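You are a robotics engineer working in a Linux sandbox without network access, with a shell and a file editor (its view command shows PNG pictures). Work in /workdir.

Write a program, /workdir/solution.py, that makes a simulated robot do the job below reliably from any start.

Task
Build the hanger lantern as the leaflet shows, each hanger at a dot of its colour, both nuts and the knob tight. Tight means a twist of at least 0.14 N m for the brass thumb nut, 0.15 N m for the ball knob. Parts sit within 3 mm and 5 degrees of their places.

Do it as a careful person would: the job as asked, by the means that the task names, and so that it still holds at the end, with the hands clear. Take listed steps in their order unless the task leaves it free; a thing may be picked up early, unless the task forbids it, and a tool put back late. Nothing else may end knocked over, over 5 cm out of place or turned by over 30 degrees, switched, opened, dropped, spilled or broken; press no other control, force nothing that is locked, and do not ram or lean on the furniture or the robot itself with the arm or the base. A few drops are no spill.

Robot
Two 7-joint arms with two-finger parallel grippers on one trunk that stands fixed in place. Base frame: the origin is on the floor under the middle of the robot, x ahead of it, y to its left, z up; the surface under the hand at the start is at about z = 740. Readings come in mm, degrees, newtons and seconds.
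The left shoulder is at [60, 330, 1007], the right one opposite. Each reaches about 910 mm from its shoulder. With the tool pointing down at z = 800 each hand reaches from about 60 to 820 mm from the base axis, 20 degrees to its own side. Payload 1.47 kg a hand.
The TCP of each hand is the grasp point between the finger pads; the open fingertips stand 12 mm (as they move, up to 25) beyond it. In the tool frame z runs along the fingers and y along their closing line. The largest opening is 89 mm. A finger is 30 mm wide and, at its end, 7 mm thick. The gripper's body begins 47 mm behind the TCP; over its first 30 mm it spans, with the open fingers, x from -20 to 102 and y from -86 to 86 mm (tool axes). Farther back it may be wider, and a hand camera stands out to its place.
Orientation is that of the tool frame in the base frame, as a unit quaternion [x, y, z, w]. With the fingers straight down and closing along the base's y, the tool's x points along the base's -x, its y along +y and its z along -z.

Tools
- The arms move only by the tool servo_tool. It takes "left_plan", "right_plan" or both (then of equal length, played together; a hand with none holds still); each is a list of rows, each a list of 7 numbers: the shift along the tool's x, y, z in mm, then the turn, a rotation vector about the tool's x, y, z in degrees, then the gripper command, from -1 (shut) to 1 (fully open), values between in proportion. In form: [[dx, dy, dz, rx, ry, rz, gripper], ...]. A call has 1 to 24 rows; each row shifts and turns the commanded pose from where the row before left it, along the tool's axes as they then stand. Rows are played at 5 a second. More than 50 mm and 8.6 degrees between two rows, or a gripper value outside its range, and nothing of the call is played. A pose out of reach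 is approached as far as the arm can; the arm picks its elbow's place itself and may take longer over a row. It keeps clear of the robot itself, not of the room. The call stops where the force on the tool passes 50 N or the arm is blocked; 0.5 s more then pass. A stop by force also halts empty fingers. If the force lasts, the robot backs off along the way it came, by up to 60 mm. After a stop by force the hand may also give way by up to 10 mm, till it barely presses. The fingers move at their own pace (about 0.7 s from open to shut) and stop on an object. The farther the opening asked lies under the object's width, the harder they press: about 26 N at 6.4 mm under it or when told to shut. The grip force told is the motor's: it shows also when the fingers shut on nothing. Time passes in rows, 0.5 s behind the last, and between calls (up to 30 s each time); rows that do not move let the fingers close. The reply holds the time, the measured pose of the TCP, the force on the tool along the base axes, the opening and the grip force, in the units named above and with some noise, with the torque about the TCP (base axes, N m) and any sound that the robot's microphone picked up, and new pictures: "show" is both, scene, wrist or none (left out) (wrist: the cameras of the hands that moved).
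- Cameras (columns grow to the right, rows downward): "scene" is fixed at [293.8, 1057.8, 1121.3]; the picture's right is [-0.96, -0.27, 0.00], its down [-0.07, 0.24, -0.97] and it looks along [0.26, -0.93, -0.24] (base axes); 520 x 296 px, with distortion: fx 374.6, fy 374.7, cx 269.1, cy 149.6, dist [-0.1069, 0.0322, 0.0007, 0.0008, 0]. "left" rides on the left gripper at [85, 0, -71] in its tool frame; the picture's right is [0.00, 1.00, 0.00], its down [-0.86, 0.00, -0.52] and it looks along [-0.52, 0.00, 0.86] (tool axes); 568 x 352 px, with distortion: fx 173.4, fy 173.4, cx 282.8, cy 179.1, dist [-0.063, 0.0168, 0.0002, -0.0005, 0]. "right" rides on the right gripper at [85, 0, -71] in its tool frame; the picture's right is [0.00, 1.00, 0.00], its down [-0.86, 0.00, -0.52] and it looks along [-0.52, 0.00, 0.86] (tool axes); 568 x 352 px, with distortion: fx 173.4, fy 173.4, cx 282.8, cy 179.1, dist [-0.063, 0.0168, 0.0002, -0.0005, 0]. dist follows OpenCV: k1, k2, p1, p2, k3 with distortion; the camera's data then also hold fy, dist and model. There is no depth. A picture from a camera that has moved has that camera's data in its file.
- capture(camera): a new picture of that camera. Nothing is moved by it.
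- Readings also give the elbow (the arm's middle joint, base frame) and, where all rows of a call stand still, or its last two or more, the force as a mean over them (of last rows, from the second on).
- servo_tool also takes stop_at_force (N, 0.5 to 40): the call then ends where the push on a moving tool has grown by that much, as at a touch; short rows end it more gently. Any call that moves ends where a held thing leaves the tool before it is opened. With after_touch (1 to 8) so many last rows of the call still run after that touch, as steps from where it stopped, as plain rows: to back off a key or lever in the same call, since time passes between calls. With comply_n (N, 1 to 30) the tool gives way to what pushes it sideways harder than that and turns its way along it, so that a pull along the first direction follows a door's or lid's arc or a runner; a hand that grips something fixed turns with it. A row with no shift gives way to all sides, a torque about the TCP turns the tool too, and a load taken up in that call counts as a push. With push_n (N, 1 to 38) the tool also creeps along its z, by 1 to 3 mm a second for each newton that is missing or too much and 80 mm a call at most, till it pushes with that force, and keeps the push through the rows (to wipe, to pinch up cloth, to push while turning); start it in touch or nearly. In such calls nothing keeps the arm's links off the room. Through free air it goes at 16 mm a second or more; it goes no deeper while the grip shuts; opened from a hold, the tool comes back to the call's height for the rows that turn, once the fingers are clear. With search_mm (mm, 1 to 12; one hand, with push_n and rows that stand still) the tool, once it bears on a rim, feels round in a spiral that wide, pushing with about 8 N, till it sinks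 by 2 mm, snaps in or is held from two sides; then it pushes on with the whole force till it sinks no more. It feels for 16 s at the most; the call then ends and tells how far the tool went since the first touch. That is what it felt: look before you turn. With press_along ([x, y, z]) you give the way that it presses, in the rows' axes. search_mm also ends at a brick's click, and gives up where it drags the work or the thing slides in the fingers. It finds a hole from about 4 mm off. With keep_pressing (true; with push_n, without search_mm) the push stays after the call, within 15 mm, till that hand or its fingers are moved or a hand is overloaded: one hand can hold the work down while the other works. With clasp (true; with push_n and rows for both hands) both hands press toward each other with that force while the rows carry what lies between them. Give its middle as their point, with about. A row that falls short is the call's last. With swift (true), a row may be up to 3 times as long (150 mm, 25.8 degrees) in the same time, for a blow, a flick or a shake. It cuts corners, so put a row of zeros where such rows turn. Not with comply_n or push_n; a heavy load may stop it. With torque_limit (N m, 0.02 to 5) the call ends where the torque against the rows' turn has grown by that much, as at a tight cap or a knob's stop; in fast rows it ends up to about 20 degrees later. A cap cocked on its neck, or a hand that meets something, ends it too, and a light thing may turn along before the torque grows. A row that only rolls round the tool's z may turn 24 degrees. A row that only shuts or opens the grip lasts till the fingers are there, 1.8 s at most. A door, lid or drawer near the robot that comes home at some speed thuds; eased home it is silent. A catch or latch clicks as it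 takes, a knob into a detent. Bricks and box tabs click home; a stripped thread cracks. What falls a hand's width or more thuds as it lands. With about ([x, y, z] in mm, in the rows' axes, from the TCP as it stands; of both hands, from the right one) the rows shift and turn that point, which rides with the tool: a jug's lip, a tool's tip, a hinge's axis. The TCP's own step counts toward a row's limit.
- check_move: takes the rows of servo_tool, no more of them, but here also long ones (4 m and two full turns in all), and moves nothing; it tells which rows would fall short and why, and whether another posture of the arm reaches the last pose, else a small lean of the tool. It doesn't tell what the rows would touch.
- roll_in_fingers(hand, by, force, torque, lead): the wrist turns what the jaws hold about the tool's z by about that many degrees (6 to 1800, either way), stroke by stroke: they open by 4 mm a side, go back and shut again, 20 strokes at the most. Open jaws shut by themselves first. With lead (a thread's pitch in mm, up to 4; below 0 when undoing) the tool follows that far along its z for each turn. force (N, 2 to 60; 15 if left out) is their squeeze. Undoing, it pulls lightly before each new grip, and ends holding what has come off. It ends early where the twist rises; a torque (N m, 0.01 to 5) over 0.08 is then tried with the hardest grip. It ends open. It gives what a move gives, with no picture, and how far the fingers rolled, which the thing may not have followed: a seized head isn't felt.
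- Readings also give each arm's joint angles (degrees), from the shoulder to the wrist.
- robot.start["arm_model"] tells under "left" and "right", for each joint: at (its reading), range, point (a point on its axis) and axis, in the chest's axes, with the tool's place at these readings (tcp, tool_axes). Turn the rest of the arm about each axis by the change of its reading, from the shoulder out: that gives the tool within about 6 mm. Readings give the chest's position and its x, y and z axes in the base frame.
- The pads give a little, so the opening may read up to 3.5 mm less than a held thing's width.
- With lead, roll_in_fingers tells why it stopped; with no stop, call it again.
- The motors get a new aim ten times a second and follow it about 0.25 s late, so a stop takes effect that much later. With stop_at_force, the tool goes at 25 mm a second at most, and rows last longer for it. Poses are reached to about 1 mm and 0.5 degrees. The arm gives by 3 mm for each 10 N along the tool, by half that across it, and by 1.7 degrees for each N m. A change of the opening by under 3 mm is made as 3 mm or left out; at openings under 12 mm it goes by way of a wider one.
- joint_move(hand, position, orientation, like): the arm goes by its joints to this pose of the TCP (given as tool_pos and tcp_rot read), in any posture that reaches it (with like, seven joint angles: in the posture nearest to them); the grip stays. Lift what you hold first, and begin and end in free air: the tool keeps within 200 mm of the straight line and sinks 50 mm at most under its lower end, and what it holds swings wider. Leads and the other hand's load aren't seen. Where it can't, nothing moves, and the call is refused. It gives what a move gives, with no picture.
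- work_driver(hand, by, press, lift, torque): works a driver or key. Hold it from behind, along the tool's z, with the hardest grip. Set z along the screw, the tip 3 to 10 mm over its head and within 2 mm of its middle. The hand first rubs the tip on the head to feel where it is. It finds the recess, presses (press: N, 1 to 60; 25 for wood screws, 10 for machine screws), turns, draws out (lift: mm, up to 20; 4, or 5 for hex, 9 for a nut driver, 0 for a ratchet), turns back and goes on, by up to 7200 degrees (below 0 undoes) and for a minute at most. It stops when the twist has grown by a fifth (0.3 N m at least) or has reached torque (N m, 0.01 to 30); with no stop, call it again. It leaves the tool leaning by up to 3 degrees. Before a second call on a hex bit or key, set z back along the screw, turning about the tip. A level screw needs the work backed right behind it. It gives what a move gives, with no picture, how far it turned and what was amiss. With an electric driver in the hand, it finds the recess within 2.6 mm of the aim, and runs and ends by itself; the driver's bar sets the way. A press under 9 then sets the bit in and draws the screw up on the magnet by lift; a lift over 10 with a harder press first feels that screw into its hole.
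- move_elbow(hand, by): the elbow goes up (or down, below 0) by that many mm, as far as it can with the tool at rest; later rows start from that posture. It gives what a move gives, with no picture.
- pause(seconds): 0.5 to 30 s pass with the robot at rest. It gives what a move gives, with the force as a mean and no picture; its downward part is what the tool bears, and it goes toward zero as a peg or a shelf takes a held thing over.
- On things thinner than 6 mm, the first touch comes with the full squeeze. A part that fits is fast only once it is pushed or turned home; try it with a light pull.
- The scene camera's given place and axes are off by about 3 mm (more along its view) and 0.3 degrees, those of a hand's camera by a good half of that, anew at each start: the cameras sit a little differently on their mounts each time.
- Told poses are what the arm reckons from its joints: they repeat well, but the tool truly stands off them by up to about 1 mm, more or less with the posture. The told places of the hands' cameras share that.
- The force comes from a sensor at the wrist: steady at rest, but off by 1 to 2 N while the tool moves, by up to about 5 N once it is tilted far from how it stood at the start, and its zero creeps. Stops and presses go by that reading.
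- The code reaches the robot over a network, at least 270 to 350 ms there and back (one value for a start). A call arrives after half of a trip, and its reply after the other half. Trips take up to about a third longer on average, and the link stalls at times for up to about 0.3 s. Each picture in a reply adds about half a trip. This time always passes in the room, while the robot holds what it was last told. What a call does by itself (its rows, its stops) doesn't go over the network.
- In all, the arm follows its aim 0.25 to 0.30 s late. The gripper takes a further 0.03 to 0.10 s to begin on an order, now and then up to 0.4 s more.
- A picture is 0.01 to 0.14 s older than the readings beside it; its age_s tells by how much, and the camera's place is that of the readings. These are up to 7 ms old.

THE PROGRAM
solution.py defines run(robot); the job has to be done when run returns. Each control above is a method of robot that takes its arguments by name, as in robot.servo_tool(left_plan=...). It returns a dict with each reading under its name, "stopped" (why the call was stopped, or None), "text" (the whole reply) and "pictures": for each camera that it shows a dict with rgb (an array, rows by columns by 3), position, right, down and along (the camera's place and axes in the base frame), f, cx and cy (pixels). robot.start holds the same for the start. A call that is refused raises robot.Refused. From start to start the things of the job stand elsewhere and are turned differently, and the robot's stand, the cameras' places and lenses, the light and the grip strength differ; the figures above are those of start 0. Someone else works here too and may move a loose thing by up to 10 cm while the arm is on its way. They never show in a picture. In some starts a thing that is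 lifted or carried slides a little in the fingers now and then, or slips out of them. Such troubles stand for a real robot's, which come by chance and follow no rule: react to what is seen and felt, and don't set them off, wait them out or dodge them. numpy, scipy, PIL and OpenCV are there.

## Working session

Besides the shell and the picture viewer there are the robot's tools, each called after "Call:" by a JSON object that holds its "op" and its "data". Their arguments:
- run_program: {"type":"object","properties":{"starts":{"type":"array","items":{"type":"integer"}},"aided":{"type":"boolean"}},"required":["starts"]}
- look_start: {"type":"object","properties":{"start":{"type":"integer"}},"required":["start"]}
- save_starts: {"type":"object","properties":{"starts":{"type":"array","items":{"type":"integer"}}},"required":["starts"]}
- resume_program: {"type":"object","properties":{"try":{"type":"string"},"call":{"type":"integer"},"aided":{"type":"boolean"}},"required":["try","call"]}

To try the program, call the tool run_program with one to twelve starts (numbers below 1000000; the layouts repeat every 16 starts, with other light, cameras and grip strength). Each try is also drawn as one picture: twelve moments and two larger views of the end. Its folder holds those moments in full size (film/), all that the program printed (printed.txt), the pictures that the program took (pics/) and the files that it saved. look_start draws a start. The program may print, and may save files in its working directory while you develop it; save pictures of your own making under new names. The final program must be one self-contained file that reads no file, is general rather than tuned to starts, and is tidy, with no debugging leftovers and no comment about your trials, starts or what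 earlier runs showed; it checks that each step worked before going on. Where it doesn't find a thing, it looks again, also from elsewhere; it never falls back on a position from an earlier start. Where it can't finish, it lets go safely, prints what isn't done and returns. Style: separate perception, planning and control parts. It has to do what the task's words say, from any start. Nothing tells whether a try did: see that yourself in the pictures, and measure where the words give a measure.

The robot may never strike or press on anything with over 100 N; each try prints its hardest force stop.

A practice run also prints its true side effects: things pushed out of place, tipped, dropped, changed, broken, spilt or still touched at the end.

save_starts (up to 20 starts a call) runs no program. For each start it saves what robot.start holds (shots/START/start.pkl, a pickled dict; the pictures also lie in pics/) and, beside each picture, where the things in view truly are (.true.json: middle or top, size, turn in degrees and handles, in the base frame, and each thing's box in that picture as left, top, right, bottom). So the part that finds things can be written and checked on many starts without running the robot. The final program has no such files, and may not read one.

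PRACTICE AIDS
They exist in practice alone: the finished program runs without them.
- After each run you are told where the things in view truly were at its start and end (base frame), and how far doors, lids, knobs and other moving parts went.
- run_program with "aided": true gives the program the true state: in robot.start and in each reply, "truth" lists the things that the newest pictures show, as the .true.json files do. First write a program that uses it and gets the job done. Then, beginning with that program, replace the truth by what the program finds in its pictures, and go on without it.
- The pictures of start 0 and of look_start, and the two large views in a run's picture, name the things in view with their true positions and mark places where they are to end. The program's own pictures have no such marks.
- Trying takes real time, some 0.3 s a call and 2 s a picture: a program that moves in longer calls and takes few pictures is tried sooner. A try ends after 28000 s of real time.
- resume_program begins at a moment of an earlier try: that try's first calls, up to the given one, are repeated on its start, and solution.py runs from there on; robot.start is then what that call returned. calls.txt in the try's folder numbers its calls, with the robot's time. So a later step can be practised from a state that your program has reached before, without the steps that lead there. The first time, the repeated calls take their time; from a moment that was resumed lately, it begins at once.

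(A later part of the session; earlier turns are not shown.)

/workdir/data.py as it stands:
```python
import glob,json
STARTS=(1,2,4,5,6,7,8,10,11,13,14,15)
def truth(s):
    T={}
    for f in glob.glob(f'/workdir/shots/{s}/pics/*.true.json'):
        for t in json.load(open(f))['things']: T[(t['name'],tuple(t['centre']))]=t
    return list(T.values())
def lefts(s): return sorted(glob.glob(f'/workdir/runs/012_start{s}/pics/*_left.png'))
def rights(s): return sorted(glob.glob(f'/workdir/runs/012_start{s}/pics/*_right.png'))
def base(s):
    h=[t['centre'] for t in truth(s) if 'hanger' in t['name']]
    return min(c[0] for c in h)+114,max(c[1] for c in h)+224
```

```bash
cd /workdir && cat ed.py rp.py dev.py lg.sh; grep -n "out of reach" runs/027_start29/log.txt | head -5; grep -n "Trying\|Stopped" runs/027_start22/log.txt | head
```

```text
def edit(p,*pairs):
    p='/workdir/'+p;s=open(p).read()
    for a,b in pairs:
        if isinstance(a,tuple):
            assert s.count(a[0])==1,(p,a,s.count(a[0]))
            i=s.index(a[0]);j=s.index(a[1],i) if a[1] else len(s);s=s[:i]+b+s[j:]
        else:
            assert s.count(a)==1,(p,a,s.count(a));s=s.replace(a,b)
    open(p,'w').write(s)
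"replay helpers: ck(run,n) -> job; looks(run) -> {call: pic}"
from dev import *
import pickle,re
G=globals()
class Un(pickle.Unpickler):
    def find_class(s,m,n): return G[n] if n in G and m not in('numpy','builtins') and not m.startswith('numpy') else super().find_class(m,n)
    def persistent_load(s,k): return None if k=='ROBOT' else G[k[0]][k[1]] if isinstance(k,tuple) else G[k]
def ck(run,n):
    j=Un(open(f'/workdir/runs/{run}/ck_{n}.pkl','rb')).load()[1]
    if 'unseen' in j.bench.__dict__: del j.bench.unseen; j.bench.base_seen=True; j.bench.in_hand=[]
    return j
def looks(run):
    c=[int(m) for m in re.findall(r'#(\d+) \d+s look ',open(f'/workdir/runs/{run}/log.txt').read())]
    f=sorted(glob.glob(f'/workdir/runs/{run}/pics/*.png'),key=lambda x:int(x.split('/')[-1].split('_')[0]))
    f=[x for x in f if not x.split('/')[-1].startswith('000')]
    return dict(zip(c,f[len(f)-len(c):]))
def ps(p): return f'{p.p} y{p.yaw:.1f} t{p.tilt:.1f}' if p else None
import glob,json,sys,time
for f in sorted(glob.glob('/workdir/src/*.py')): exec(compile(open(f).read(),f,'exec'))
from data import *
np.set_printoptions(precision=2,suppress=True,linewidth=200)
a=np.radians(31.16)
MOUNT0=Pose(np.array([85.05,0,-70.3]),np.array([[0,1,0],[-np.cos(a),0,-np.sin(a)],[-np.sin(a),0,np.cos(a)]]).T)
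def V(*a): return np.array(a,float)
def pic(f):
    f=f.replace('.png','');d=json.load(open(f+'.json'));d['rgb']=cv2.imread(f+'.png')[:,:,::-1].copy();return d
def view(f,gap,lens=Lens()): return View(pic(f),lens,MOUNT,gap)
def draw(items,out='v/a.png',size=480,cols=3,pad=10):
    "items: (view,[(shape,pose,others)])"
    ims=[]
    for v,things in items:
        uv=np.concatenate([v.project(p@visible(v,s,p,o)[:,0]) for s,p,o in things])
        if not len(uv): continue
        lo=np.maximum(uv.min(0)-pad,0).astype(int);hi=np.minimum(uv.max(0)+pad,v.rgb.shape[1::-1]).astype(int)
        k=size/max(hi-lo);im=cv2.resize(v.rgb[lo[1]:hi[1],lo[0]:hi[0],::-1].astype(np.uint8),None,fx=k,fy=k,interpolation=cv2.INTER_CUBIC)
        for p in np.clip(uv,-999,999): cv2.circle(im,tuple(((p-lo+.5)*k).astype(int)),1,(255,0,255),-1)
        ims.append(cv2.copyMakeBorder(im,0,size+2-im.shape[0],0,size+2-im.shape[1],0))
    cols=min(cols,len(ims))
    while len(ims)%cols:ims.append(ims[0]*0)
    cv2.imwrite(out,np.vstack([np.hstack(ims[i:i+cols]) for i in range(0,len(ims),cols)]))
import pickle
def lens_of(s,i=0): return Lens(Pose(*pickle.load(open('/workdir/seat.pkl','rb'))[s,i]))
def survey_views(s): return [view(f,0,lens_of(s)) for f in lefts(s)[2:]]
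def v0(run,n,gap,side='left'): return view(f'/workdir/runs/{run:03d}_start0/pics/{n:03d}_{side}',gap,lens_of(0,side=='right'))
def dimfit(make,D,cases,reaches=(3,2.5,2,1.5,1.5,1.2),sig=1.):
    "cases: [views,pose,doubt,others]"
    K=list(D);D=dict(D);xs=[np.zeros(6) for c in cases]
    for it,reach in enumerate(reaches):
        H=np.eye(len(K))/sig**2;b=np.zeros(len(K));back=[];rs=[]
        shapes=[make(D)]+[make({**D,k:D[k]+1e-4}) for k in K]
        for (vs,p0,doubt,oth),x in zip(cases,xs):
            doubt=np.array(doubt,float);p=nudged(p0,x*doubt);R=[];W=[];A=[];G=[]
            for v in vs:
                eye=p.inv@v.pose.p;m=shapes[0].outline(eye);k=v.unhidden(carried(m,p),oth)
                if not k.any(): continue
                f,n,w=v.snap(carried(m[k],p),reach);res=lambda q,pts:((v.project(q@pts)-f)*n).sum(1)
                r=res(p,m[k,0]);R.append(r);W.append(w/(1+(r/(.2*reach))**2)/.4**2)
                A.append(np.array([(res(nudged(p0,(x+1e-4*e)*doubt),m[k,0])-r)/1e-4 for e in np.eye(6)]).T)
                g=[]
                for s in shapes[1:]:
                    mm=s.outline(eye);g.append((res(p,mm[k,0])-r)/1e-4 if len(mm)==len(m) else 0*r)
                G.append(np.array(g).T)
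            r,w,A,G=map(np.concatenate,(R,W,A,G));G[np.abs(G)>50]=0
            N=np.linalg.inv(A.T@(A*w[:,None])+np.eye(6));AG=A.T@(G*w[:,None]);ar=A.T@(w*r)+x
            H+=G.T@(G*w[:,None])-AG.T@N@AG;b+=G.T@(w*r)-AG.T@N@ar;back.append((N,AG,ar));rs.append(np.median(np.abs(r[w>1])))
        dd=-np.linalg.solve(H,b)*(it>0)
        xs=[x-N@(ar+AG@dd) for x,(N,AG,ar) in zip(xs,back)];D={k:D[k]+e for k,e in zip(K,dd)}
    print({k:(round(float(v),2),round(float(s),2)) for (k,v),s in zip(D.items(),np.sqrt(np.diag(np.linalg.inv(H))))},'res',np.round(np.median(rs),2))
    return make(D),[nudged(c[1],x*np.array(c[2])) for c,x in zip(cases,xs)]
def true_poses(s,name):
    return [upright(V(*t['centre'][:2],t['foot_top_z'][0]),t['yaw']) for t in truth(s) if name in t['name'] and t['tilt']<3]
#!/bin/bash
# lg.sh run [from-call] [to-call] : compact log
awk -v a=${2:-0} -v b=${3:-99999} '{if (match($0,/#[0-9]+/)) n=substr($0,RSTART+1,RLENGTH-1)+0; if (n>=a && n<=b) print}' runs/$1/log.txt | sed 's/  */ /g; s/\[ /[/g' | cut -c1-210
488:  TEXT 263 left hand out of reach, approached as far as the arm can: row 4 (row 4: the arm is stretched; short by 4.0 mm and 0.0 degrees)
495:Trying again, as the left arm did not get through (out of reach).
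532:  TEXT 295 left hand out of reach, approached as far as the arm can: row 2 (row 2: the arm is stretched; short by 7.0 mm and 0.0 degrees)
539:Trying again, as the left arm did not get through (out of reach).
576:  TEXT 327 left hand out of reach, approached as far as the arm can: row 2 (row 2: the arm is stretched; short by 4.0 mm and 0.0 degrees)
920:Trying again, as no arm reaches there clear of other things.
923:Trying again, as no arm reaches there clear of other things.
926:Trying again, as no arm reaches there clear of other things.
931:Stopped, as no arm reaches there clear of other things. Not done: 4 x teal hanger not fitted, 1 x lid not fitted, 1 x knob not fitted.
```

```bash
cd /workdir && ./lg.sh 027_start29 250 265 | tail -32; echo; tail -32 runs/027_start22/log.txt | sed 's/  */ /g' | cut -c1-200
```

```text
 #250 590s play18 l p[667.1 58.3 1008.4] e[-0.3 -0. 0.3] F[0.5 0.5 -0.1] Tz0.03 gap19.6
 #251 594s play15 l p[668.3 59.1 1008.3] e[0.7 0.7 0.5] F[-1.2 2.7 -0.5] Tz0.02 gap19.6
 stroke False 120 Tz0.02 grip 27.5
 #252 600s play18 l p[667.5 58.4 1008.8] e[0.1 0.1 0.7] F[0.5 -0.4 0. ] Tz0.02 gap19.6
 TEXT 253 stopped in row 11 (left hand): the torque grew by the amount asked; the commanded pose is now the measured one
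 #253 603s TOUCH15 l p[667.6 58.9 1008.6] e[0. 0. 0.] F[2.7 0.7 -0.2] Tz-0.10 gap19.6
 #254 604s play1 l p[667.2 58.8 1008.9] e[-0.4 -0.1 0.3] F[0.7 0.1 -0.3] Tz0.00 gap25.5
 stroke True 75 Tz0.00 grip 0.0
 #255 608s play12 l p[667.7 58.5 1007.6] e[0.3 0.2 -0.4] F[1.8 -0.3 -0.2] Tz0.04 gap20.0
 TEXT 256 stopped in row 3 (left hand): the torque grew by the amount asked; the commanded pose is now the measured one
 #256 609s TOUCH15 l p[667.3 58.6 1007.6] e[0. 0. 0.] F[0.4 0.9 -0.1] Tz-0.11 gap19.6
 #257 611s play1 l p[667.6 58.6 1007.5] e[0.3 0. -0.1] F[0.7 0.1 0.1] Tz0.02 gap25.5
 stroke True 11 Tz0.02 grip 0.0
 #258 613s play5 l p[667.4 58.5 1008.1] e[0.1 0.2 0.1] F[0.2 0.3 0. ] Tz0.02 gap20.0
 #259 617s play15 l p[668.1 58.7 1007.9] e[0.5 0.2 0.2] F[2.1 0.1 -0.3] Tz0.08 gap20.0
 stroke False 120 Tz0.08 grip 28.0
 #260 622s play18 l p[667.5 58.6 1008. ] e[0.1 0.3 0. ] F[1.2 0.8 -0.2] Tz0.05 gap20.0
 #261 626s play15 l p[668.2 58.4 1008. ] e[0.7 -0. 0.3] F[2.6 0.7 0.6] Tz0.07 gap20.0
 stroke False 120 Tz0.07 grip 27.4
 #262 627s play1 l p[667.7 58.3 1007.2] e[0.2 -0.1 -0.5] F[0.7 0. 0.1] Tz0.00 gap26.0
 TEXT 263 left hand out of reach, approached as far as the arm can: row 4 (row 4: the arm is stretched; short by 4.0 mm and 0.0 degrees)
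 #264 630s play1 l p[667.3 60.5 1040.4] e[-0.7 -0.5 -0.6] F[0.7 -0.2 -0.2] Tz0.02 gap0.0
 #265 633s jm l p[384.1 272.1 1131.9] e[-0.8 -0.6 0. ] F[0.6 -0.5 0.1] Tz0.02 gap0.0 q [10, -36, 0, 124, 0, 81, 0]

 - #493 1150s confirm yellow hanger 0
 #494 1150s look right off [-0.4 0.4 -0.4]
 lantern [668.7 -44.4 749.5] y-47.2 t0.1 top [668.7 -44.7 989.5] play [-0.2 0.5] 0.3 sup 0.36 0.63
 measure yellow hanger [ 639.5 -107.6 752.7] y-114.6 t0.5 d [-0.1 -0.1 -0.7] like 0.52
 truth yellow hanger [624.0, -143.0, 877.0] -115.0 1 [752.0, 1003.0]
== #494 1150s add teal hanger
 - #494 1150s turn_lantern -90 5
 PLAN right az-2 l3 c9 [25, 46, 0, 39, 0, 92, 27] 0.2s
 #495 1153s play1 r p[ 625.5 -102.7 1049.2] e[ 0.1 0.1 -0.5] F[ 0.3 -1. 0. ] Tz0.05 gap73.4
 #496 1155s jm r p[ 602.5 -74.4 1099.1] e[-0.2 1.2 0.2] F[ 0.8 -1.3 -0.1] Tz0.01 gap73.4 q [25, 25, 0, 63, 0, 89, 27]
 #497 1157s jm r p[ 666.2 -46. 1039.1] e[ 0.1 -0.1 0.2] F[ 0.3 -1.2 0. ] Tz0.01 gap73.4 q [25, 45, 0, 40, 0, 92, 27]
 #498 1157s look right off [-0.3 0. 0. ]
 lantern [668.3 -44.3 749.7] y-47.1 t0.1 top [668.6 -44.6 989.7] play [-0. 0.4] 0.1 sup 0.34 0.58
 #499 1159s play1 r p[ 665.4 -46.2 1040.1] e[-0.3 -0.4 1. ] F[ 0.2 -1.2 -0.2] Tz0.02 gap73.4
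 #500 1162s play8 r p[ 667.1 -45.6 1004.3] e[-0.3 -0.6 1.2] F[ 0.2 -1. 0.2] Tz0.01 gap73.4
 #501 1165s play10 r p[ 666.6 -45.6 1004. ] e[-0.8 -0.6 0.9] F[ 0.3 -1.1 0.2] Tz0.02 gap73.4
 #502 1167s play4 r p[ 666. -45.4 1038.2] e[ 0.3 0.4 -0.9] F[ 0.1 -1. -0.1] Tz0.01 gap73.4
 #503 1167s look right off [-0. 0.6 -0.4]
 lantern [668.1 -44.9 749.8] y-87.8 t0.1 top [667.9 -45.4 989.8] play [-0.1 0.3] 0.3 sup 0.35 0.61
Trying again, as no arm reaches there clear of other things.
== #503 1167s add teal hanger
 - #503 1167s turn_lantern -90 5
Trying again, as no arm reaches there clear of other things.
== #503 1167s add teal hanger
 - #503 1167s turn_lantern -90 5
Trying again, as no arm reaches there clear of other things.
== #503 1167s add teal hanger
 - #503 1167s turn_lantern -90 5
 #504 1174s play1 r p[ 665. -45.8 1039.5] e[-0.7 -0. 0.4] F[ 2.7 -0.1 2.6] Tz0.02 gap6.1
 #505 1178s jm r p[ 385.4 -272.3 1131.6] e[ 0.4 0.2 -0.5] F[ 0.4 -0.8 -8.9] Tz0.03 gap5.1 q [10, -35, 0, 124, 0, 82, 0]
Stopped, as no arm reaches there clear of other things. Not done: 4 x teal hanger not fitted, 1 x lid not fitted, 1 x knob not fitted.
END #505 1178s real 2407
```

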